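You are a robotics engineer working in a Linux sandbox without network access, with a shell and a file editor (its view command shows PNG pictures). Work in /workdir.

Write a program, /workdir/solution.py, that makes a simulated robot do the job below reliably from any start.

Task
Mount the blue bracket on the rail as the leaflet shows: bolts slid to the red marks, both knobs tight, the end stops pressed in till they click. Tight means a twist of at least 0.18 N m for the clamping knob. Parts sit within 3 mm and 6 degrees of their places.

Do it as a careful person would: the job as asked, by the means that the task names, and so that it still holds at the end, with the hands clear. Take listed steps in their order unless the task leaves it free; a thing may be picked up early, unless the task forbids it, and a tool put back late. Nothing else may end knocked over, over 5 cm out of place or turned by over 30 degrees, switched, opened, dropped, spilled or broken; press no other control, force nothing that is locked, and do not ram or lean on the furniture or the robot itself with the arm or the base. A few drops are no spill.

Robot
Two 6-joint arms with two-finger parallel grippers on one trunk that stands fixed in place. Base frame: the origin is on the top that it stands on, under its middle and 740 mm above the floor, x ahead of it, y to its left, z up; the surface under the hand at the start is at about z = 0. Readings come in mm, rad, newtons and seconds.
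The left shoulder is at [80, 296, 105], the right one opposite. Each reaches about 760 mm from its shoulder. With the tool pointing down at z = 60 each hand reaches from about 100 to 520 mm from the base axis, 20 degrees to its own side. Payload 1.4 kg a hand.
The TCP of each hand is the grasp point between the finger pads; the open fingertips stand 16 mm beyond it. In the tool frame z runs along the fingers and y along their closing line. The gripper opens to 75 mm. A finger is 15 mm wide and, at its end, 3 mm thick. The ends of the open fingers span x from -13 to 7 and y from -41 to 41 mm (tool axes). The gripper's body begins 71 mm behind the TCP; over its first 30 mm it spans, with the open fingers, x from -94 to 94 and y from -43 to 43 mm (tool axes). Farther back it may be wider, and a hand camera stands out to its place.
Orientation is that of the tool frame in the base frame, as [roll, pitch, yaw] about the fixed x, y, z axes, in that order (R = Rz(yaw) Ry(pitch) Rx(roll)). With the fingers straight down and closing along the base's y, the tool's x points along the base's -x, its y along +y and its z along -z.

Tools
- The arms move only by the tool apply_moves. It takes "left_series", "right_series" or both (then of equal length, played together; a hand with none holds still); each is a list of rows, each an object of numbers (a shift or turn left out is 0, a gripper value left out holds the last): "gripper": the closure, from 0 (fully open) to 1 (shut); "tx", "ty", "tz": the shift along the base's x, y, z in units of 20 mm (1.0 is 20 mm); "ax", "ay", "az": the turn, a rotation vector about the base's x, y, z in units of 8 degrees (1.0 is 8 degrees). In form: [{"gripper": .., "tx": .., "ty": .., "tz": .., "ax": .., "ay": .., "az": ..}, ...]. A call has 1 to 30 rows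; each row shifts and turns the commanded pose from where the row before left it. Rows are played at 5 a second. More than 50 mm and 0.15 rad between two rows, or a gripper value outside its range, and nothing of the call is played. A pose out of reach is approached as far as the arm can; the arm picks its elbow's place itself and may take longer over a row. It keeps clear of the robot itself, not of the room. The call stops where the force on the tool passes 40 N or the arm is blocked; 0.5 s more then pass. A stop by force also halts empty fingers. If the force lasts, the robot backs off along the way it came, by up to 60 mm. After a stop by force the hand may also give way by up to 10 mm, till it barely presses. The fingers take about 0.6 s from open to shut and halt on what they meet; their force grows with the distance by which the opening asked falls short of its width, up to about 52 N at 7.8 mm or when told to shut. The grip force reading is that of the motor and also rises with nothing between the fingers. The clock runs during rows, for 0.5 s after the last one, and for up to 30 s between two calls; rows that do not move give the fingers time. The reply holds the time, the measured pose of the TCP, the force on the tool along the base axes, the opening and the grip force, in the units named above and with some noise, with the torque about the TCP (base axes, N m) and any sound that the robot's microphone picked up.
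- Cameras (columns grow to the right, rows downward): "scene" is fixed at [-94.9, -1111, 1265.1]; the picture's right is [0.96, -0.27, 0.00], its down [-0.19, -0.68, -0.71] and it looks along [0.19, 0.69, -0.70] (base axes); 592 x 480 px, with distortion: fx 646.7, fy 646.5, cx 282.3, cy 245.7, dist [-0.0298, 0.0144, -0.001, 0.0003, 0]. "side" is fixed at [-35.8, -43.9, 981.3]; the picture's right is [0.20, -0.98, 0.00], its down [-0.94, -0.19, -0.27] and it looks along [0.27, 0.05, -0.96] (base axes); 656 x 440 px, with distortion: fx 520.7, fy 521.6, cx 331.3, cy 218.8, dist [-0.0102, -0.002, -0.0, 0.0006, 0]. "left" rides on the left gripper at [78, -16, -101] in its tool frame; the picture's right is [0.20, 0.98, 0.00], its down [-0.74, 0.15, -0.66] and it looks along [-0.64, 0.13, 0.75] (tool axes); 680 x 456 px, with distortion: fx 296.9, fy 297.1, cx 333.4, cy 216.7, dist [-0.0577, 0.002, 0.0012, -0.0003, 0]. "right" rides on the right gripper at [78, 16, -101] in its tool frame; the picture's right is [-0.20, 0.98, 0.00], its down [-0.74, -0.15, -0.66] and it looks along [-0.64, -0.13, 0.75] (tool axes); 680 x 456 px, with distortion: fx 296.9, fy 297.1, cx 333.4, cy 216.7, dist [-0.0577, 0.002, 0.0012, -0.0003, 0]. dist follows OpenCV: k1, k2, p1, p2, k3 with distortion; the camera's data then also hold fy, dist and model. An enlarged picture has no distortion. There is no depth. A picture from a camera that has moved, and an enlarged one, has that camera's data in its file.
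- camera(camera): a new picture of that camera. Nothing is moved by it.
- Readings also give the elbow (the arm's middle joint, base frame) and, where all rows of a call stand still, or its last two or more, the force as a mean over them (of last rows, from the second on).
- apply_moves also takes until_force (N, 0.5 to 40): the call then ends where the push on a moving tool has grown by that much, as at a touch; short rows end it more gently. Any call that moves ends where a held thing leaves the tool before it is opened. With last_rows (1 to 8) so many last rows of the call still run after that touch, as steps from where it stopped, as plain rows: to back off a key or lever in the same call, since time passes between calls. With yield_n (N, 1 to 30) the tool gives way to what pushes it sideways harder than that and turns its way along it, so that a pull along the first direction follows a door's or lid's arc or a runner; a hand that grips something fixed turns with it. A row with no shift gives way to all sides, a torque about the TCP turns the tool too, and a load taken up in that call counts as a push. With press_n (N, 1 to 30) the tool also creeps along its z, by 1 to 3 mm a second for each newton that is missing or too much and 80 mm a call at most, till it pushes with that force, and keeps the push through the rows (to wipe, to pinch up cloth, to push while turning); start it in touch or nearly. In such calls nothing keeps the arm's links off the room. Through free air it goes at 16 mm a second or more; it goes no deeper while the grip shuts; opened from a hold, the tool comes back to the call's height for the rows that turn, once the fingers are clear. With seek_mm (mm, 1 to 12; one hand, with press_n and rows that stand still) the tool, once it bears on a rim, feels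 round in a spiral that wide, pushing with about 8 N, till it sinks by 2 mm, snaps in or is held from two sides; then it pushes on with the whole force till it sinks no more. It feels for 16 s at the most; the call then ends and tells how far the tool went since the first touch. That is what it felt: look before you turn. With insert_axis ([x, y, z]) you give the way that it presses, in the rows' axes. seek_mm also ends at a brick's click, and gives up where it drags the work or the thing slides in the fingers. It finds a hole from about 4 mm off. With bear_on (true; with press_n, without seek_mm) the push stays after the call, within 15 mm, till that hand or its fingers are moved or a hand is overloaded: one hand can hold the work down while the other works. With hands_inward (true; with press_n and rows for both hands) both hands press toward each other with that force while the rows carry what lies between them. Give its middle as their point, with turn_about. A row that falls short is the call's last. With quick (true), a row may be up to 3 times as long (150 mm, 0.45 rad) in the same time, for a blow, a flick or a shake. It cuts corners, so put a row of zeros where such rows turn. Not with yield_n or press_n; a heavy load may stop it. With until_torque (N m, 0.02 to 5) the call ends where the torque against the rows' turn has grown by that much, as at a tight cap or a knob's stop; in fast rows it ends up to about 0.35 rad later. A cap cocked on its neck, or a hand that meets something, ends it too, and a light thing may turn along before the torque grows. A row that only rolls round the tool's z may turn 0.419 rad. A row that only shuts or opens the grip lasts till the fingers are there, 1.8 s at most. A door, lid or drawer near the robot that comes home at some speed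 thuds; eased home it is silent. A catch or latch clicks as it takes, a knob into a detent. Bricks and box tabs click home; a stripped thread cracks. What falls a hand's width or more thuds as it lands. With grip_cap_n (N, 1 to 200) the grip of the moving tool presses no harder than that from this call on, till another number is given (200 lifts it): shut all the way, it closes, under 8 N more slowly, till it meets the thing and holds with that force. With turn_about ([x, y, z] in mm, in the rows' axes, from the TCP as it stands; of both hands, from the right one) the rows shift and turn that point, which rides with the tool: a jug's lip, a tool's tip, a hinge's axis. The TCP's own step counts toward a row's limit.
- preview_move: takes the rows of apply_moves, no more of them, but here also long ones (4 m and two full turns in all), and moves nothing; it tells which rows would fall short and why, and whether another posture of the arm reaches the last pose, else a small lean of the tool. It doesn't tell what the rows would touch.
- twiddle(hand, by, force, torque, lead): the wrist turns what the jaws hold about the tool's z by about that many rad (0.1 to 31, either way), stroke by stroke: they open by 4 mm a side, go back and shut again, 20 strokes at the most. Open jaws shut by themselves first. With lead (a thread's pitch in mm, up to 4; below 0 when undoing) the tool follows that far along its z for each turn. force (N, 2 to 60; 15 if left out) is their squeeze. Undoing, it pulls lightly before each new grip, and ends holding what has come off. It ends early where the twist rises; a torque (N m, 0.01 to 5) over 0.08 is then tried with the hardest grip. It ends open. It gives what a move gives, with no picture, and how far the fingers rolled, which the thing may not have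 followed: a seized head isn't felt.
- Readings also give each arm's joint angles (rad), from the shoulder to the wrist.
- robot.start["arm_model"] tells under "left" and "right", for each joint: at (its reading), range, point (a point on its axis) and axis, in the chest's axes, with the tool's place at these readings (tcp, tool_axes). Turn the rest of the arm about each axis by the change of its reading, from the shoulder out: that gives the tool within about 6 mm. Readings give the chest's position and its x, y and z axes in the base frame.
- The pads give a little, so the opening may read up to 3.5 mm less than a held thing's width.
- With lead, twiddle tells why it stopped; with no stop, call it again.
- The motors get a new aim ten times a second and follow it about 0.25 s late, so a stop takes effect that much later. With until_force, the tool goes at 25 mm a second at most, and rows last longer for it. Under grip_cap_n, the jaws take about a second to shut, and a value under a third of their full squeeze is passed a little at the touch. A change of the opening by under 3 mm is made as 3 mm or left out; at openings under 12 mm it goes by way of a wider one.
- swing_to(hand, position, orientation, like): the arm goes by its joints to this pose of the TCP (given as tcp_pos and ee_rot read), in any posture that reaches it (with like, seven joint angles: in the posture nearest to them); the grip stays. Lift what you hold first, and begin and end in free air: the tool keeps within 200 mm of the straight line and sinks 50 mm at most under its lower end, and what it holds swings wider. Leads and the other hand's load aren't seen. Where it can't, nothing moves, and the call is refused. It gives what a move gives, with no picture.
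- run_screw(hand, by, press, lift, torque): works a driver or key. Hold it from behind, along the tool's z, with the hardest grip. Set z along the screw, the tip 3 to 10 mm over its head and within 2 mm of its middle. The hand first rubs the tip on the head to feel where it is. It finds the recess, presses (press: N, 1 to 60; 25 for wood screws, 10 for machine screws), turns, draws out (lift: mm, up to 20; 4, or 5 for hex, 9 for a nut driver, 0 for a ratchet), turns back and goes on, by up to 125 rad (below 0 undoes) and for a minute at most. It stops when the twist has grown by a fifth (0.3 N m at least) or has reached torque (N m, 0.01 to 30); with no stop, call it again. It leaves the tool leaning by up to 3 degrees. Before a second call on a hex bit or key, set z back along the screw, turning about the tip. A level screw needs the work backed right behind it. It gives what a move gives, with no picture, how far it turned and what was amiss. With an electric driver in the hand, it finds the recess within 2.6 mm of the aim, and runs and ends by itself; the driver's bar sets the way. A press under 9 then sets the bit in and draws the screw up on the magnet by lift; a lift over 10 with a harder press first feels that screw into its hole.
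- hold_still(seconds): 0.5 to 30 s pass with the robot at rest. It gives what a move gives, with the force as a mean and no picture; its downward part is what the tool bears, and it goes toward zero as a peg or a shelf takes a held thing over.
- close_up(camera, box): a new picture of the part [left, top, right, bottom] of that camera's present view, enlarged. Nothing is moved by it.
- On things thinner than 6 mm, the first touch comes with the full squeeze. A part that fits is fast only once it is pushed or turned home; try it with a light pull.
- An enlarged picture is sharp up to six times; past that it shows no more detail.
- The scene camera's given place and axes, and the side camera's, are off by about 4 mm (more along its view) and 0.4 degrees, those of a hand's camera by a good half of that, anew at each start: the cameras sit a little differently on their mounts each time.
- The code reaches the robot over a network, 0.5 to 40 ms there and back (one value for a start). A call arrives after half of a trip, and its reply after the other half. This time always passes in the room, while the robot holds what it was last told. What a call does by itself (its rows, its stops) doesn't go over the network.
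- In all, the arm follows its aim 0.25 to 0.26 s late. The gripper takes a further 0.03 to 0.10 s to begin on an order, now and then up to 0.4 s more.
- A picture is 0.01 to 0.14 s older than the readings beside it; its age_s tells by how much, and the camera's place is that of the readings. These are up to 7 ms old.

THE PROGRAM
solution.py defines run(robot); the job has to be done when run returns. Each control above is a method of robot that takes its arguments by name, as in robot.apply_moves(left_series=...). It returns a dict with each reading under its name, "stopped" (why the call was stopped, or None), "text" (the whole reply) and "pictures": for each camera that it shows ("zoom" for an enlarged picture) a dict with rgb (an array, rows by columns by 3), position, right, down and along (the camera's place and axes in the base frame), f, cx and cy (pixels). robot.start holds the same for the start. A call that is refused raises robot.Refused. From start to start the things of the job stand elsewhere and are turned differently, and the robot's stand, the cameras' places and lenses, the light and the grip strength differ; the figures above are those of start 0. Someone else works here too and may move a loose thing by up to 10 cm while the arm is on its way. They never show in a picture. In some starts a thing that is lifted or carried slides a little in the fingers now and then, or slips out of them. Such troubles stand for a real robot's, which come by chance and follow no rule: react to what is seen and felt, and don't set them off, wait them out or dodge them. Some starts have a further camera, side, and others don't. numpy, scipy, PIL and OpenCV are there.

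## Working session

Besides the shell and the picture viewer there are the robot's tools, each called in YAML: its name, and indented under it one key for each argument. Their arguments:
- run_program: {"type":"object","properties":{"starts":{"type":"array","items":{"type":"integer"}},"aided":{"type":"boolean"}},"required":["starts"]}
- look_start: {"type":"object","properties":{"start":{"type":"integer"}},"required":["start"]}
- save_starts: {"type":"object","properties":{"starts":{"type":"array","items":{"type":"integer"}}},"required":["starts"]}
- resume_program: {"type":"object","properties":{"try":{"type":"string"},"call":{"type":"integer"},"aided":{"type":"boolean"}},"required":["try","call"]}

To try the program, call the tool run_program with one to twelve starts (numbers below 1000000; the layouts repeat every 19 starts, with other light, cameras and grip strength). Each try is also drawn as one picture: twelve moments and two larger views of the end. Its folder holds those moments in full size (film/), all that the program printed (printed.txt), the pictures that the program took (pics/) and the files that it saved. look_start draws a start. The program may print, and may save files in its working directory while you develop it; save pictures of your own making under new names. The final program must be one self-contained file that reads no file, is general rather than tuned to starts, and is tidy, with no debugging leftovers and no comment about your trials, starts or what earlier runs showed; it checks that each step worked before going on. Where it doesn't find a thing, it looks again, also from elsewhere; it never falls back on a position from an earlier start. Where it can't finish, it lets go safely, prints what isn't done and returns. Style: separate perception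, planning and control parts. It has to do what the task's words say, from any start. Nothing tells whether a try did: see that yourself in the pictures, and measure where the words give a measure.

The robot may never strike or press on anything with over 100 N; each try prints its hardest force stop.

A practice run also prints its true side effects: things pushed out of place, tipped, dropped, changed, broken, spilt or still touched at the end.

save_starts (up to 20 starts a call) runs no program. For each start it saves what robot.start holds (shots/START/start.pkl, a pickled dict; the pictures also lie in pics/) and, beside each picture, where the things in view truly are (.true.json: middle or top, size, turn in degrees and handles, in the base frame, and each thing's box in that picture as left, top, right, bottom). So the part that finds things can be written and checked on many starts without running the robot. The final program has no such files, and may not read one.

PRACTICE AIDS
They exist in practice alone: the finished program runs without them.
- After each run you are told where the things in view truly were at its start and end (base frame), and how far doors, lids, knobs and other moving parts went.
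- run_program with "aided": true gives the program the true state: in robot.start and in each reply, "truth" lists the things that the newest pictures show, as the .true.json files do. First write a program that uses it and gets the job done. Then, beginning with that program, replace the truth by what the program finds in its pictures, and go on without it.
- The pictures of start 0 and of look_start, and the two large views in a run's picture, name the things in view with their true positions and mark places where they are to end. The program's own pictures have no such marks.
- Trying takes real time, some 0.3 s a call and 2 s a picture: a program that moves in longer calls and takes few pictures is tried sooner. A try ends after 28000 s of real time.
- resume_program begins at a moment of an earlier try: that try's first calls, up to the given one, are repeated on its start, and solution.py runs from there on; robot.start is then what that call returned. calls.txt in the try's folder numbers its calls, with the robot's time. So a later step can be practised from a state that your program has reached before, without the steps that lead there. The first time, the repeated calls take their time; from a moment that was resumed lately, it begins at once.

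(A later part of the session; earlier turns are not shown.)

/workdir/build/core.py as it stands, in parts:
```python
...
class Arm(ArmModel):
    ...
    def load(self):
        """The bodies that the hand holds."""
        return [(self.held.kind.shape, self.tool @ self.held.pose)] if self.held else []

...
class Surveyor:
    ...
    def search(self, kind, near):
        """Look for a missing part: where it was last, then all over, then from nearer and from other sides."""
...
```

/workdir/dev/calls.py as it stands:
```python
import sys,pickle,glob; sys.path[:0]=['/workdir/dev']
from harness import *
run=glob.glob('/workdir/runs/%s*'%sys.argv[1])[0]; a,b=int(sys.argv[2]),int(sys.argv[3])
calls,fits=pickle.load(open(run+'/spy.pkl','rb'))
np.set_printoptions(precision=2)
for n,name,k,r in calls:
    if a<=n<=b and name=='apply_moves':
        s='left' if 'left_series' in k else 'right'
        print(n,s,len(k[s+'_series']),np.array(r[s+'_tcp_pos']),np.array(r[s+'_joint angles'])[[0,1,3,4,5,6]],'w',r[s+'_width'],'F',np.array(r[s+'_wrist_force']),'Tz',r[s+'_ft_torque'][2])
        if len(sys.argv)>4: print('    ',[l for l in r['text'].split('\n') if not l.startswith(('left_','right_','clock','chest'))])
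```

View /workdir/tmp/a.png

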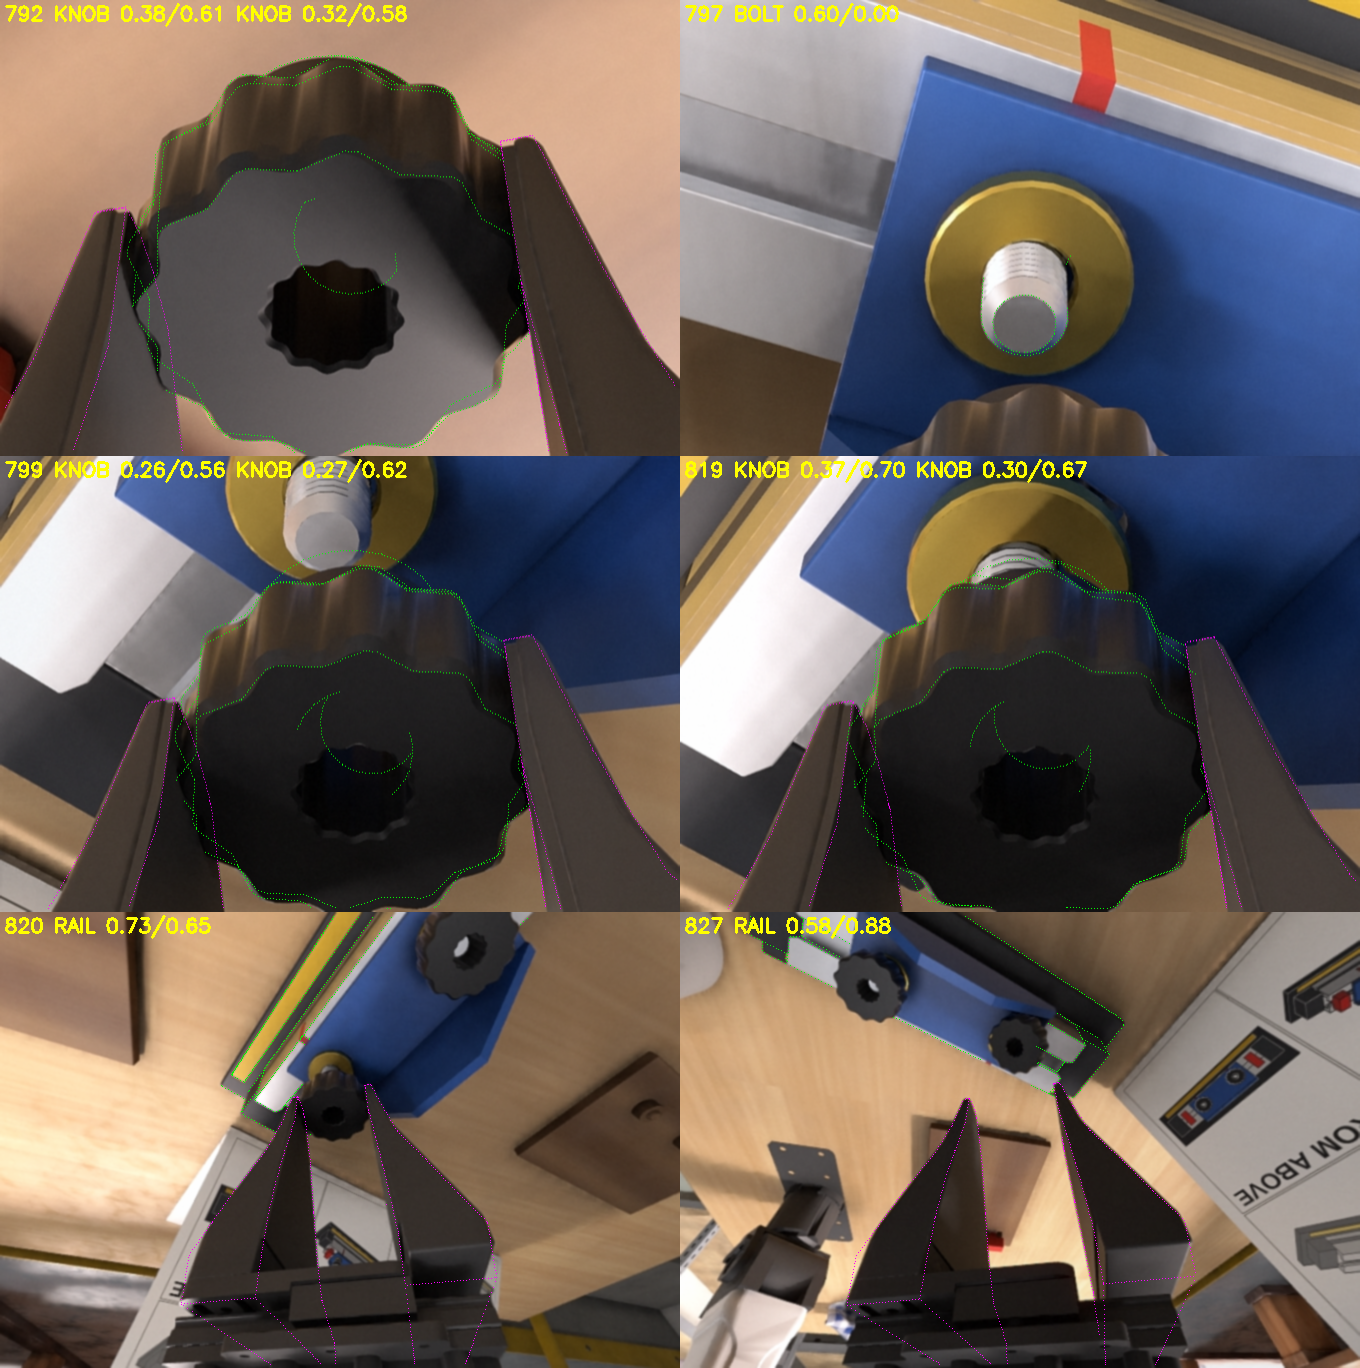

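```bash
cd /workdir && cat > dev/twist.py <<'E'
import re,sys,glob
for pat in sys.argv[1:]:
  for f in sorted(glob.glob('/workdir/runs/%s*/dev.log'%pat)):
    print(f.split('/')[-2]); cur=[];z=None
    for l in open(f):
        if 'turning' in l: print('  ',l.strip())
        m=re.search(r'  turn (-?\d+) \[(.*?)\] aim (\S+) trim (\S+) twist (\S+) (\S+)',l)
        if m: cur.append('%.0f%s'%(100*float(m[5]),'*' if cur and abs(float(m[6])-w)>0.35 else '')); w=float(m[6]); last=m
        elif 'asked' in l: cur.append('S')
        elif 'mounted knob' in l and cur:
            v=l[l.rindex('[')+1:l.rindex(']')].split()
            print('     ',' '.join(cur),'| to',last[1],'x',v[0],'z',v[2],'sc',l.split()[5]); cur=[]
        elif 'TROUBLE' in l and 'reach' not in l and 'sit' not in l or 'DONE knob' in l: print('  ',l.strip())
E
python dev/twist.py 026_start0 026_start3 026_start4 026_start5 | cut -c1-210
```

```text
026_start0
   [400 663s/726] turning right -20.0 -130.0
      3 7 9 7 | to -108 x -1.5 z 7. sc 0.77
      3 8 7 9 | to -108 x -0.6 z 6.6 sc 0.77
      6 10 9 7 | to -108 x -0.1 z 6.2 sc 0.77
      9 8 5 6 | to -108 x 0.2 z 5.2 sc 0.77
      8 9 10 4 | to -108 x 0.3 z 5.3 sc 0.76
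      4 4 6 10 | to -108 x 0.6 z 4.7 sc 0.78
      8 6 10 8 | to -108 x 0.3 z 4.3 sc 0.77
      11 8 9 7 | to -109 x 0.7 z 3.7 sc 0.80
      8 6 6 6 | to -108 x 0.2 z 3.4 sc 0.76
      10 5 5 5 | to -109 x 0.2 z 2.8 sc 0.78
      8 6 9 7 | to -108 x 0.4 z 2.3 sc 0.77
      9 6 7 4 | to -108 x 0.7 z 2. sc 0.77
      5 6 8 7 | to -108 x 1.2 z 1.5 sc 0.77
      5 6 9 8 | to -109 x 0.9 z 1. sc 0.75
      7 5 9 9 8 9 7 6 9 11 8 5 6 6 9 3 6 9 3 6 | to -109 x -0.2 z 0.4 sc 0.77
      9 6 10 8 4 3 7 7 6 7 8 10 8 7 8 10 8 6 8 7 | to -109 x 0. z 0. sc 0.76
      8 8 4 8 11 10 10 4 10 6 8 9 9 11 6 10 5 9 8 5 | to -109 x -0.1 z 0.1 sc 0.75
      8 9 11 6 9 7 12 8 9 9 5 6 11 11 9 12 11 7 9 11 | to -109 x 1.4 z 0.1 sc 0.73
      6 3 8 7 9 8 10 7 6 12 10 13 20 18 18 19 23 30 36 43 | to -106 x 0.9 z -0.1 sc 0.76
      43 45 24* 53 62 | to -22 x 0.1 z -0.1 sc 0.46
   [763 1124s/1505] TROUBLE the knob isn't seen on the rail
   [786 1161s/1540] turning right -20.0 -130.0
      63 71 | to -6 x 0.4 z 0.3 sc 0.74
   [806 1187s/1575] DONE knob 1
026_start3
   [416 695s/714] TROUBLE the bolt isn't seen on the rail
   [508 861s/922] turning left -50.0 -150.0
      7 6 7 5 | to -98 x 2. z 7.6 sc 0.75
      10 9 9 8 | to -98 x 2.8 z 7.1 sc 0.76
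      9 5 12 5 | to -98 x 3.5 z 6.6 sc 0.77
      9 6 4 8 | to -98 x 2.7 z 6.2 sc 0.76
      3 6 10 12 | to -98 x 1.4 z 5.8 sc 0.76
      4 7 7 6 | to -98 x 0.3 z 5.4 sc 0.76
      6 7 8 5 | to -98 x -0.1 z 5. sc 0.75
      6 5 5 3 | to -99 x -0.5 z 4.6 sc 0.77
      5 7 6 6 | to -99 x -0.6 z 4.2 sc 0.78
      8 5 7 7 | to -98 x -0.1 z 3.7 sc 0.76
      2 7 4 9 | to -99 x 1.5 z 3.4 sc 0.74
      3 5 7 8 | to -99 x 1.1 z 3.1 sc 0.73
      9 4 7 7 | to -99 x -0.4 z 2.7 sc 0.74
      6 7 3 4 | to -99 x -0.2 z 2.1 sc 0.76
      5 6 10 4 | to -98 x 0.4 z 1.7 sc 0.75
      8 7 6 4 | to -98 x 1.7 z 1.3 sc 0.73
      8 6 7 5 | to -98 x 2.7 z 1. sc 0.74
      8 7 7 7 6 5 4 3 6 5 8 10 7 8 6 9 6 6 | to -99 x 0.5 z 0.6 sc 0.73
      1 4 5 4 6 5 6 10 8 6 6 6 7 9 3 3 8 8 | to -99 x -0.1 z 0.3 sc 0.74
      8 4 7 4 5 11 7 7 1 9 5 8 7 10 6 9 6 11 | to -99 x 0.8 z -0.1 sc 0.75
      7 5 8 6 10 8 8 10 6 4 9 4 6 9 6 5 8 6 | to -99 x 1. z 0.1 sc 0.74
   [823 1264s/1657] TROUBLE the knob isn't seen on the rail
   [837 1288s/1678] turning left -50.0 -150.0
      2 5 12 11 9 6 9 8 10 11 11 15 18 12 16 18 14 13 | to -99 x 2.7 z 0.1 sc 0.71
      17 21 26 31 40 50 | to -30 x 3. z 0.1 sc 0.78
      -39 -32 -26 -16 -16 -15 -10 -11 -7 -9 -10 -4 -5 -7 -4 -10 -7 -7 | to 99 x 0.7 z 0.3 sc 0.73
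      9 12 14 11 12 11 18 13 19 9 16 13 21 20 26 32 38 49 | to -97 x 1.6 z 0.4 sc 0.70
      -35 -34 -29 -23 -19 -16 -15 -6 -7 -9 -4 -7 -9 -11 -7 -7 -9 -11 | to 99 x -1. z 0.4 sc 0.74
      2 9 11 5 8 6 14 13 12 11 14 15 23 17 27 33 44 50 | to -97 x 1.4 z 0.4 sc 0.69
   [981 1440s/2012] DONE knob -1
   [1019 1516s/2107] turning left -29.999999999999996 -130.0
      8 7 6 7 | to -99 x 2.7 z 6.6 sc 0.71
      7 8 4 9 | to -98 x 2. z 6.2 sc 0.72
      4 6 4 5 | to -98 x 1.7 z 5.9 sc 0.70
      6 8 6 5 | to -98 x 2.2 z 5.6 sc 0.72
      9 6 5 7 | to -99 x 1.6 z 5.1 sc 0.74
      5 7 7 5 | to -99 x 2.5 z 4.7 sc 0.72
      4 7 10 8 | to -99 x 2.4 z 4.2 sc 0.71
      8 5 6 3 | to -98 x 1.4 z 3.8 sc 0.71
      8 7 6 5 | to -99 x 1.2 z 3.4 sc 0.70
      4 6 6 4 | to -98 x 1.3 z 3. sc 0.74
      6 7 5 3 | to -99 x 1.1 z 2.6 sc 0.73
      8 10 6 5 | to -99 x 0.7 z 2.3 sc 0.71
      5 6 6 7 | to -99 x 0.9 z 1.8 sc 0.70
      8 4 7 7 | to -99 x 2.5 z 1.6 sc 0.68
      10 5 10 7 | to -98 x 1.9 z 1.1 sc 0.70
      8 9 4 3 | to -98 x 0.9 z 0.8 sc 0.73
      5 9 6 7 9 7 5 6 6 5 9 7 4 6 6 10 5 5 | to -99 x 0.4 z 0.2 sc 0.72
      8 8 7 5 7 7 7 7 6 7 8 10 5 4 9 9 8 7 | to -100 x 0.7 z -0.1 sc 0.73
      9 11 8 7 7 5 3 7 7 5 4 10 6 8 8 8 8 6 | to -99 x 1. z -0.1 sc 0.70
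      4 8 6 7 8 8 7 6 8 3 10 8 7 10 4 7 7 5 | to -99 x 1. z -0.1 sc 0.70
      6 9 12 10 10 13 9 13 8 14 19 14 12 20 14 19 11 19 | to -99 x 2.4 z -0.3 sc 0.73
      10 16 14 20 27 35 45 | to -36 x 2. z 0.3 sc 0.73
      -38 -29 -21 -15 -16 -10 -8 -9 -4 -7 -6 -6 -10 -4 -8 -6 -6 -5 | to 99 x 0.8 z 0.3 sc 0.70
      4 11 5 9 6 7 4 7 7 6 7 5 10 17 21 24 27 36 | to -97 x 0.4 z -0.3 sc 0.72
      41 51 | to -8 x 0.5 z -0.4 sc 0.66
   [1463 2066s/3179] DONE knob 1
026_start4
   [373 650s/777] TROUBLE no way to take the knob
   [427 755s/896] turning right -29.999999999999996 -130.0
      7 6 6 9 | to -99 x 0.2 z 7.6 sc 0.81
      9 7 5 10 | to -99 x 0.3 z 7.2 sc 0.81
      4 9 10 8 | to -99 x 0.6 z 6.8 sc 0.81
      4 4 7 8 | to -98 x 0.5 z 6.3 sc 0.78
      7 4 4 7 | to -98 x 0. z 5.9 sc 0.81
      6 11 7 7 | to -98 x 0.3 z 5.5 sc 0.79
      7 4 7 8 | to -98 x 0.4 z 5. sc 0.79
      11 5 6 5 | to -98 x 0.4 z 4.7 sc 0.82
      5 5 7 6 | to -98 x 0.2 z 4.3 sc 0.82
      8 8 10 9 | to -98 x 1. z 3.9 sc 0.80
      3 4 7 4 | to -98 x 0.8 z 3.5 sc 0.79
      8 11 10 8 | to -98 x 0.3 z 2.9 sc 0.79
      5 6 6 10 | to -98 x 0.5 z 2.5 sc 0.82
      7 9 3 6 | to -98 x 0.9 z 2.1 sc 0.77
      10 5 9 7 | to -98 x -0.2 z 1.7 sc 0.77
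      6 5 6 9 | to -99 x 0.7 z 1.4 sc 0.77
      5 8 9 6 | to -98 x 1. z 0.9 sc 0.78
      3 8 6 11 7 7 6 7 6 11 7 9 5 8 5 8 9 6 | to -99 x -0. z 0.5 sc 0.78
      3 6 8 5 5 9 6 7 7 5 14 8 10 10 8 9 5 8 | to -99 x 0. z 0.5 sc 0.75
      7 13 9 7 12 7 10 9 6 11 10 6 11 6 10 6 9 8 | to -99 x 0.2 z 0.4 sc 0.78
      9 9 7 5 6 7 6 8 8 11 13 11 12 15 20 20 29 30 | to -97 x 0.5 z 0.2 sc 0.78
      31 37 43 51 | to -18 x 0.2 z 0.3 sc 0.72
   [746 1171s/1645] DONE knob 1
   [785 1248s/1760] turning right -50.0 -150.0
      9 7 6 6 | to -98 x -1.1 z 7.3 sc 0.86
      10 7 6 7 | to -99 x -0.4 z 6.9 sc 0.88
      4 4 3 5 | to -99 x -0.1 z 6.6 sc 0.86
      6 3 9 6 | to -99 x -0.8 z 6.3 sc 0.87
      11 9 6 7 | to -99 x -0.7 z 5.8 sc 0.88
      7 7 6 4 | to -99 x -0.6 z 5.3 sc 0.86
      11 7 9 9 | to -99 x -0.2 z 4.9 sc 0.86
      8 8 8 6 | to -99 x 0.1 z 4.5 sc 0.87
      5 5 5 9 | to -99 x 0.3 z 4.1 sc 0.87
      6 4 9 4 | to -99 x 0.6 z 3.6 sc 0.87
      7 6 7 5 | to -99 x 0.3 z 3.4 sc 0.86
      9 7 6 8 | to -100 x 0.1 z 2.9 sc 0.86
      8 5 5 8 | to -99 x 0.3 z 2.5 sc 0.85
      5 6 5 8 | to -99 x 0.6 z 2.1 sc 0.85
      8 4 5 5 | to -99 x 0.4 z 1.7 sc 0.86
      6 7 6 8 | to -98 x 0.4 z 1.4 sc 0.84
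      5 6 10 9 | to -98 x 0.9 z 0.9 sc 0.84
      7 5 6 8 5 7 5 8 6 5 10 4 6 7 9 5 6 8 | to -99 x 0.5 z 0.6 sc 0.81
      7 10 6 7 8 11 6 9 6 6 8 5 11 8 6 9 5 9 | to -99 x -0. z 0.4 sc 0.82
      8 11 7 13 7 8 10 6 7 5 5 10 12 12 10 7 11 9 | to -98 x 1.3 z 0.5 sc 0.82
      6 8 9 8 9 6 11 12 11 12 11 13 14 15 11 14 22 27 | to -98 x 1. z 0.4 sc 0.83
      36 45 | to -8 x 1. z 0.3 sc 0.85
   [1099 1663s/2511] DONE knob -1
026_start5
   [404 660s/734] TROUBLE the knob isn't where it was
   [477 798s/873] turning left -40.0 -180.0
      7 6 1 7 31 | to -137 x 0.9 z 6.6 sc 0.75
      11 7 3 3 31 | to -137 x 0.5 z 5.8 sc 0.72
      3 7 8 5 29 | to -137 x 0.6 z 5.4 sc 0.72
      7 8 4 7 30 | to -137 x 1.1 z 4.8 sc 0.72
      6 6 6 6 26 | to -137 x 1.5 z 4.3 sc 0.72
      6 4 8 6 28 | to -137 x 1.2 z 3.8 sc 0.70
      5 8 6 3 27 | to -137 x 1.5 z 3.2 sc 0.71
      5 7 6 3 32 | to -137 x 1.2 z 2.6 sc 0.71
      3 1 6 8 29 | to -137 x 1.3 z 2. sc 0.71
      5 7 6 5 26 | to -137 x 1.6 z 1.3 sc 0.72
      4 6 6 5 21 | to -137 x 1.1 z 0.9 sc 0.70
      8 5 11 7 3 6 1 4 5 4 6 11 9 6 6 6 6 5 7 8 6 6 6 3 26 | to -137 x 0.4 z 0.5 sc 0.68
      5 5 7 9 7 4 7 7 10 5 5 5 6 7 7 8 5 10 8 7 2 10 10 7 34 | to -137 x 0. z -0.1 sc 0.68
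      6 6 6 9 6 5 9 12 5 8 5 3 9 3 5 5 8 6 7 7 8 7 1 7 26 | to -137 x -1.1 z -0. sc 0.66
      4 8 4 7 7 10 7 7 6 7 7 6 11 5 11 5 10 10 9 7 14 7 9 10 33 | to -137 x -0.4 z -0.3 sc 0.71
      18 18 26 39 46 | to -25 x -0.2 z 0.4 sc 0.73
   [778 1187s/1595] DONE knob -1
```

```bash
cd /workdir && python dev/calls.py 026_start5 484 500; grep "calibrated" runs/026_start*/dev.log | cut -c1-330; grep "^\[\(39[0-9]\|40[0-9]\) " runs/026_start5/dev.log | cut -c1-150 | tail -8; grep "locate KNOB\|settled KNOB" runs/026_start5/dev.log | head -12| cut -c1-150; python - <<'E'
import json,glob
for s in (5,4):
  for t in json.load(open('/workdir/shots/%d/pics/000_scene.true.json'%s)) if 0 else []: pass
import os; print(os.listdir('/workdir/shots/5/pics'))
E
cat dev/truth.py | head -30
```

```text
484 left 11 [169.5  -8.  121.1] [1.19 0.23 1.57 1.2  1.59 0.33] w 38.0 F [-0.4  3.2 -1. ] Tz 0.0
485 left 11 [166.5  -4.8 120.1] [1.2  0.22 1.58 1.2  1.58 0.33] w 38.0 F [-0.2  0.5 -0.8] Tz 0.01
488 left 11 [165.8  -4.8 104.2] [1.2  0.27 1.58 1.2  1.58 0.33] w 38.0 F [-2.2  2.8 -1.8] Tz -0.01
491 left 1 [165.9  -4.8 104.2] [1.2  0.27 1.58 1.2  1.58 0.33] w 30.8 F [-0.6  2.2 -0.1] Tz 0.0
492 left 6 [163.1  -2.2 105.3] [ 1.26  0.27  1.58  1.2   1.59 -0.07] w 30.8 F [ 0.3 -3.9  2.1] Tz 0.07
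493 left 6 [163.3  -1.1 105.9] [ 1.31  0.24  1.62  1.19  1.58 -0.51] w 30.8 F [ 0.8 -3.2  2.3] Tz 0.06
494 left 6 [166.2   1.1 107.6] [ 1.35  0.18  1.69  1.18  1.58 -0.96] w 30.8 F [ 0.6 -3.7  2.2] Tz 0.01
495 left 6 [168.9   1.8 109.2] [ 1.36  0.11  1.78  1.17  1.58 -1.42] w 30.8 F [ 0.6 -2.7  2.8] Tz 0.07
496 left 6 [173.4   2.9 110.3] [ 1.35  0.03  1.87  1.16  1.59 -1.9 ] w 30.8 F [-1.5 -4.   1.6] Tz 0.31
497 left 1 [173.    2.6 110.2] [ 1.35  0.03  1.87  1.15  1.59 -1.9 ] w 30.8 F [-0.2  0.8 -0.3] Tz 0.09
498 left 1 [173.2   2.7 110.1] [ 1.35  0.03  1.87  1.15  1.59 -1.9 ] w 37.6 F [-0.4  1.4 -1.6] Tz 0.05
499 left 23 [167.1  -6.6 102.4] [1.2  0.28 1.58 1.19 1.58 0.33] w 37.6 F [-0.3  1.4 -1.1] Tz -0.02
runs/026_start0/dev.log:[66 128s/128] calibrated 1.2606456265976926 18 [array([ -8.8,   4.7,  -1. ,  16.3, -29.3, -42.9]), array([-10.5,  -2.1, -10.3, -63.8, -33.4,  35.9])] [array([ 7.7, 17.9, 17.4, 16.8, 15.6, 13.6]), array([ 7.9, 16.9, 18.6, 18.3, 15. , 14.6])]
runs/026_start3/dev.log:[66 127s/124] calibrated 1.1938876392404703 18 [array([  5.6,   8.1,   7.4,  29.8,   3.2, -22.7]), array([  4.7,   5.2, -13.3, -25.1,   2. , -29.3])] [array([ 7.2, 17.4, 17.6, 17.5, 13.7, 12.5]), array([ 8.3, 16.6, 16.7, 15.9, 13.2, 14.9])]
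runs/026_start4/dev.log:[66 125s/122] calibrated 1.2975037519456993 18 [array([ -5.2,   4.6, -11.5,  44.8, -21.4, -23.4]), array([ -2.9,  -3.4,  -5.8,  31.6, -22.3,  42.3])] [array([ 6.7, 16.7, 17.7, 17.1, 15.6, 14. ]), array([ 6.9, 16.4, 17.1, 17.1, 15. , 13.5])]
runs/026_start5/dev.log:[66 133s/132] calibrated 1.2237971891003465 18 [array([  -8.9,    9.8,   -8.8,   81.5,  -40. , -135.9]), array([  1.5,   2.8,  -3.3,  39.5,  15.7, 104.7])] [array([ 8. , 17.3, 17.5, 16.6, 15.2, 13. ]), array([ 7.8, 17.2, 18.5, 16.4, 14.8, 13. ])]
[400 646s/724] mounted washer -1 1.02 [ 0.5  0.6  0.1 -1.7 11.5  4.1]
[400 646s/724] DONE washer -1
[400 646s/724] STEP [('knob', -1)] 
[400 646s/724] plan knob right 4.5 end -1 lean 0 [ 231.6 -188.4   69. ] None
[404 660s/734]     sight KNOB pic 404 sup 0.00 col -0.00 strain 0.0 score 0.00 [ 231.8 -187.5   12.1] tilt 0.1 0.1s
[404 660s/734]     locate KNOB pic 404 sup 0.00 col 0.00 strain 0.0 score 0.00 [ 0.  -0.  11.8] tilt 0.0 0.1s
[404 660s/734] TROUBLE the knob isn't where it was
[404 660s/734] STEP [('knob', -1)] troubled
[75 147s/148]     locate KNOB pic 75 sup 0.45 col 0.54 strain 2.6 score 0.65 [ 231.3 -185.2   21.3] tilt 4.0 0.3s
[76 147s/149]     locate KNOB pic 76 sup 0.17 col 0.12 strain 1.2 score 0.21 [ 301.4 -180.1   19.9] tilt 87.8 0.2s
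[83 152s/158]     locate KNOB pic 83 sup 0.38 col 0.68 strain 1.1 score 0.65 [ 223.2 -244.9   17.9] tilt 3.0 0.3s
[84 152s/159]     locate KNOB pic 84 sup 0.33 col 0.70 strain 1.0 score 0.60 [ 228.8 -187.2   18.3] tilt 3.4 0.3s
[93 157s/167]     locate KNOB pic 93 sup 0.36 col 0.63 strain 2.4 score 0.60 [ 224.7 -241.8   20.6] tilt 5.5 0.3s
[94 157s/168]     locate KNOB pic 94 sup 0.36 col 0.66 strain 1.5 score 0.62 [ 229.8 -185.3   20.8] tilt 4.5 0.2s
[103 172s/181]     locate KNOB pic 103 sup 0.44 col 0.71 strain 0.1 score 0.72 [ 230.9 -186.3   17.7] tilt 0.7 0.3s
[103 172s/181]     settled KNOB pic 103 sup 0.41 col 0.70 strain 1.8 score 0.68 [ 231.7 -187.4   12.2] tilt 0.1 0.0s
[104 172s/182]     locate KNOB pic 104 sup 0.42 col 0.73 strain 0.4 score 0.71 [ 225.7 -242.8   19.4] tilt 2.2 0.3s
[104 172s/182]     settled KNOB pic 104 sup 0.42 col 0.73 strain 0.4 score 0.71 [ 225.7 -242.8   19.4] tilt 2.2 0.0s
[404 660s/734]     locate KNOB pic 404 sup 0.00 col 0.00 strain 0.0 score 0.00 [ 0.  -0.  11.8] tilt 0.0 0.1s
[424 706s/767]     locate KNOB pic 424 sup 0.09 col 0.18 strain 0.9 score 0.16 [142.3   6.3  71.6] tilt 91.6 0.4s
['000_scene.png', '000_left.json', '000_left.png', '000_side.true.json', '000_scene.json', '000_scene.true.json', '000_right.true.json', '000_right.png', '000_left.true.json', '000_side.json', '000_right.json', '000_side.png']
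import json,glob,numpy as np
def truth(i):
    seen={}
    for f in glob.glob(f'/workdir/shots/{i}/pics/*.true.json'):
        d=json.load(open(f)); d=d['things'] if isinstance(d,dict) and 'things' in d else d
        for t in d: seen[(t['name'],tuple(t.get('centre',t.get('top',[]))))]=t
    return list(seen.values())
```

```bash
cd /workdir && grep -n "TROUBLE" -B12 runs/026_start4/dev.log | cut -c1-170 | head -30; grep "locate KNOB\|settled KNOB" runs/026_start4/dev.log | head -12| cut -c1-150; grep -n "TROUBLE" -B8 runs/026_start3/dev.log | cut -c1-170 | head -24; grep "slid\|short\|mounted bolt\|DONE bolt" runs/026_start0/dev.log | cut -c1-150 | head -40
```

```text
395-[365 642s/765]     reach [-0.08, -0.12, 0.81] [-12.4  -1.6  -5.5  15.5   4.7 -12.1]
396-[366 642s/766]     sight WASHER pic 366 sup 0.57 col 0.77 strain 0.1 score 0.88 [201.6  22.   79.9] tilt 1.0 0.0s
397-[366 642s/766] held 0.88 [-0.  -0.   0.  -2.2 -4.  -0.1]
398-[367 642s/767]     sight RAIL pic 367 sup 0.59 col 0.89 strain 0.8 score 0.95 [239.7  19.2  26.8] tilt 0.3 0.0s
399-[367 642s/767] aim [ 0.2 -0.2 -0.5 -2.   2.7 -2.3]
400-[368 645s/771] entered [ 0.5 -1.  -8.4]
401-[371 650s/775] STEP [('washer', 1)] 
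402-[372 650s/776]     sight RAIL pic 372 sup 0.57 col 0.90 strain 0.2 score 0.93 [239.8  20.2  26.6] tilt 0.2 0.0s
403-[373 650s/777]     sight WASHER pic 373 sup 0.64 col 0.90 strain 5.2 score 0.97 [202.1  24.8  60.7] tilt 1.7 0.0s
404-[373 650s/777] mounted washer 1 0.97 [  0.1  -1.6   0.3  18.6 -20.7   2.8]
405-[373 650s/777] DONE washer 1
406-[373 650s/777] STEP [('knob', -1)] 
407:[373 650s/777] TROUBLE no way to take the knob
[72 136s/134]     locate KNOB pic 72 sup 0.00 col 0.00 strain 0.0 score 0.00 [ 0.  -0.  11.8] tilt 0.0 0.1s
[81 144s/146]     locate KNOB pic 81 sup 0.39 col 0.83 strain 0.5 score 0.72 [ 222.7 -222.9   16.2] tilt 2.6 0.3s
[81 144s/146]     settled KNOB pic 81 sup 0.39 col 0.83 strain 0.1 score 0.72 [ 221.1 -221.6   11.8] tilt 0.1 0.0s
[82 144s/147]     locate KNOB pic 82 sup 0.37 col 0.80 strain 1.3 score 0.68 [ 221.7 -333.3   20.5] tilt 2.2 0.3s
[82 144s/147]     settled KNOB pic 82 sup 0.37 col 0.78 strain 0.6 score 0.67 [ 223.2 -332.4   24. ] tilt 0.1 0.0s
[388 680s/799]     locate KNOB pic 388 sup 0.41 col 0.68 strain 2.3 score 0.67 [ 227.5 -222.5   22.4] tilt 2.9 0.2s
[388 680s/799]     settled KNOB pic 388 sup 0.45 col 0.68 strain 0.5 score 0.71 [ 225.9 -222.6   24. ] tilt 0.2 0.0s
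[391 686s/804]     locate KNOB pic 391 sup 0.38 col 0.74 strain 1.1 score 0.67 [ 225.4 -222.9   25.1] tilt 4.1 0.4s
[391 686s/804]     settled KNOB pic 391 sup 0.39 col 0.74 strain 0.9 score 0.68 [ 226.  -223.    24.2] tilt 0.2 0.0s
[750 1180s/1654]     locate KNOB pic 750 sup 0.22 col 0.78 strain 0.6 score 0.52 [ 228.2 -343.8   26.6] tilt 92.0 0.4s
[750 1180s/1654]     settled KNOB pic 750 sup 0.37 col 0.61 strain 1.0 score 0.61 [ 224.7 -334.1   23.5] tilt 0.3 0.0s
[753 1183s/1658]     locate KNOB pic 753 sup 0.22 col 0.75 strain 0.5 score 0.52 [ 227.8 -343.    27. ] tilt 90.6 0.4s
355-[410 685s/695]     reach [-0.31, -0.91, 0.08] [-7.9 -6.6  6.4  4.2 -0.3 -4.6]
356-[411 685s/695]     sight WASHER pic 411 sup 0.52 col 0.84 strain 2.5 score 0.84 [250.4 264.8  64.9] tilt 1.9 0.0s
357-[411 685s/695] held 0.84 [ -0.1   0.1  -1.   -2.  -27.7  -1. ]
358-[413 692s/708]     reach [-2.77, 0.62, 0.28] [ -1.9 -16.2  17.8  -2.   -0.5  -0.2]
359-[414 695s/712]     reach [-0.51, -0.62, 0.44] [ -0.8 -14.9  15.1  -0.1   0.2   2.1]
360-[415 695s/713]     sight RAIL pic 415 sup 0.56 col 0.77 strain 2.1 score 0.86 [201.2 -20.4  27.3] tilt 0.6 0.0s
361-[416 695s/714]     sight BOLT pic 416 sup 0.15 col 0.00 strain 0.4 score 0.15 [165.2 -13.3  58.1] tilt 0.7 0.0s
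362-[416 695s/714] mounted bolt -1 0.15 [ 0.9  0.   0.  -0.1  0.6 -6.1]
363:[416 695s/714] TROUBLE the bolt isn't seen on the rail
--
756-[819 1261s/1651]     sight RAIL pic 819 sup 0.53 col 0.76 strain 1.6 score 0.82 [202.4 -19.8  26.8] tilt 0.6 0.1s
757-[820 1261s/1652]     sight KNOB pic 820 sup 0.42 col 0.80 strain 1.3 score 0.74 [166.4 -13.   74.8] tilt 0.2 0.1s
758-[820 1261s/1652] mounted knob -1 0.74 [   1.    -0.2    0.1   -7.2   -3.6 2246. ]
759-[820 1261s/1652] aim [-0.4  2.   0.   2.7 18.6 11.6]
760-[821 1264s/1655]     reach [-0.12, -0.78, 2.35] [ -4.8   4.2 -18.7  19.9  -8.3  -1.2]
761-[822 1264s/1656]     sight RAIL pic 822 sup 0.54 col 0.75 strain 1.4 score 0.83 [201.2 -20.8  26.9] tilt 0.5 0.0s
762-[823 1264s/1657]     sight KNOB pic 823 sup 0.12 col 0.68 strain 5.1 score 0.37 [167.  -13.   74.2] tilt 0.5 0.1s
763-[823 1264s/1657] mounted knob -1 0.37 [   2.6    0.9   -0.5   -9.2    4.8 2284.5]
764:[823 1264s/1657] TROUBLE the knob isn't seen on the rail
[144 258s/267] slid [ 15.9   1.9   1.1  10.3 -50.5 -10.5] [-3.8  1.  -0.8]
[145 261s/271] slid [-1.5  0.5  0.4  1.   4.6  0.1] [ 0.1  0.1 -0.3]
[153 272s/287] slid [ 1.   0.3  1.   0.4  3.7 -8.7] [-0.4  0.6  0.3]
[154 276s/292] slid [ 1.7  0.1  1.1 -2.7 -7.3 -6.4] [ 1.1 -0.6 -0.6]
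[156 276s/294] short -3.4799200185076984
[157 278s/296] slid [ 1.3  0.6  1.2 -1.4 -6.9 -7. ] [-0.8 -1.2  0. ]
[159 278s/298] short -1.5423105959653114
[160 280s/300] slid [ 1.   0.2  0.8  5.4 -2.  -3.3] [-2.   2.  -1.8]
[162 280s/301] short -0.9134310566307491
[163 282s/303] slid [ 0.2  0.2  1.   3.3  0.4 -5. ] [-0.6  0.7 -0.1]
[168 286s/308] mounted bolt 1 0.47 [ 0.   0.3  0.  -1.4  0.  -8.6]
[168 286s/308] DONE bolt 1
[192 334s/356] slid [-3.5  1.8  0.1  5.1 11.8  1.8] [ 1.7 -0.8 -0.5]
[193 338s/363] slid [-3.7  1.4  0.1  8.3 14.1 -0.4] [-0.3 -0.1  0. ]
[195 338s/364] short 4.361817479899649
[196 340s/366] slid [-3.2  1.1 -0.   3.4 13.4 -2.9] [ 0.2 -0.2  0.2]
[198 340s/368] short 3.814574469639844
[199 342s/370] slid [-2.5  0.7  0.5  3.  11.8 -0.6] [ 1.1 -1.   1.3]
[201 342s/372] short 2.5722640440402103
[202 344s/374] slid [-2.2  0.3  0.3  0.6  6.4  0.2] [ 0.   0.2 -0.4]
[207 349s/379] mounted bolt -1 0.35 [ -2.8   0.4   0.   -1.8   0.3 -18.4]
[212 357s/386] mounted bolt -1 0.47 [ -2.6  -0.4   0.1   0.9   1.9 -44.4]
[217 365s/393] mounted bolt -1 0.50 [ -2.6  -0.6   0.1   1.1   2.3 -49.6]
[220 370s/398] slid [-2.6  0.2  3.1  3.1  8.1 -1.1] [0.2 0.8 2.5]
[222 370s/399] short 2.693413619899303
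[223 372s/402] slid [-2.9 -0.5  1.7 -1.2 13.9 -0.1] [-1.   0.1  1. ]
[225 372s/403] short 2.7184368197969135
[226 374s/405] slid [-2.9 -0.3  1.4 -2.  13.   0.2] [-0.5  0.6  0.6]
[228 374s/406] short 2.8361276824766506
[229 376s/408] slid [-2.1 -0.1  1.1 -3.  12.9 -3.2] [-0.1 -0.6  0.9]
[234 381s/413] mounted bolt -1 0.47 [ -2.4  -0.4   0.    1.6   1.2 -20.5]
[238 384s/416] mounted bolt -1 0.47 [ -2.4  -0.5   0.    1.4   2.4 -42.4]
[242 389s/420] mounted bolt -1 0.51 [ -2.8  -0.5   0.    0.7   3.9 -53.7]
[245 394s/425] slid [-1.8  0.1  1.  -1.   4.4 -3.3] [ 1.3 -1.6  1.2]
[247 394s/426] short 2.579213531998299
[248 396s/428] slid [-1.2 -0.3  1.1  0.3  6.8 -5.6] [ 0.2 -0.6  1.5]
[250 396s/429] short 1.926339508016362
[251 398s/431] slid [-1.4 -0.3  1.  -1.1  5.8  1.1] [0.1 0.2 0. ]
[253 398s/433] short 1.520472547137203
[254 399s/435] slid [-1.6 -0.7  0.8 -0.6  5.9 -5.4] [-0.3 -1.   0.9]
```

```bash
cd /workdir && python dev/show.py 026_start3 tmp/a.png 415 416 820 823; python dev/calls.py 026_start3 815 823
```

```text
[415, 416, 820, 823]
815 left 3 [158.6 -21.3 100.8] [ 1.39  0.21  1.68  1.19  1.55 -1.37] w 30.8 F [ 2.5 -3.5  1.8] Tz 0.06
816 left 1 [159.4 -21.  100.7] [ 1.39  0.21  1.68  1.19  1.56 -1.38] w 30.8 F [0.7 0.5 0. ] Tz -0.01
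817 left 1 [159.5 -21.  100.8] [ 1.39  0.21  1.68  1.19  1.56 -1.38] w 37.8 F [ 1.6  1.  -1. ] Tz -0.04
818 left 18 [160.9 -23.1  98.7] [1.24 0.36 1.49 1.22 1.56 0.19] w 37.8 F [-1.5  2.7 -2.1] Tz -0.02
821 left 11 [160.8 -21.8 101. ] [1.23 0.36 1.48 1.24 1.54 0.19] w 37.8 F [ 1.  -0.6  1.4] Tz -0.05
```

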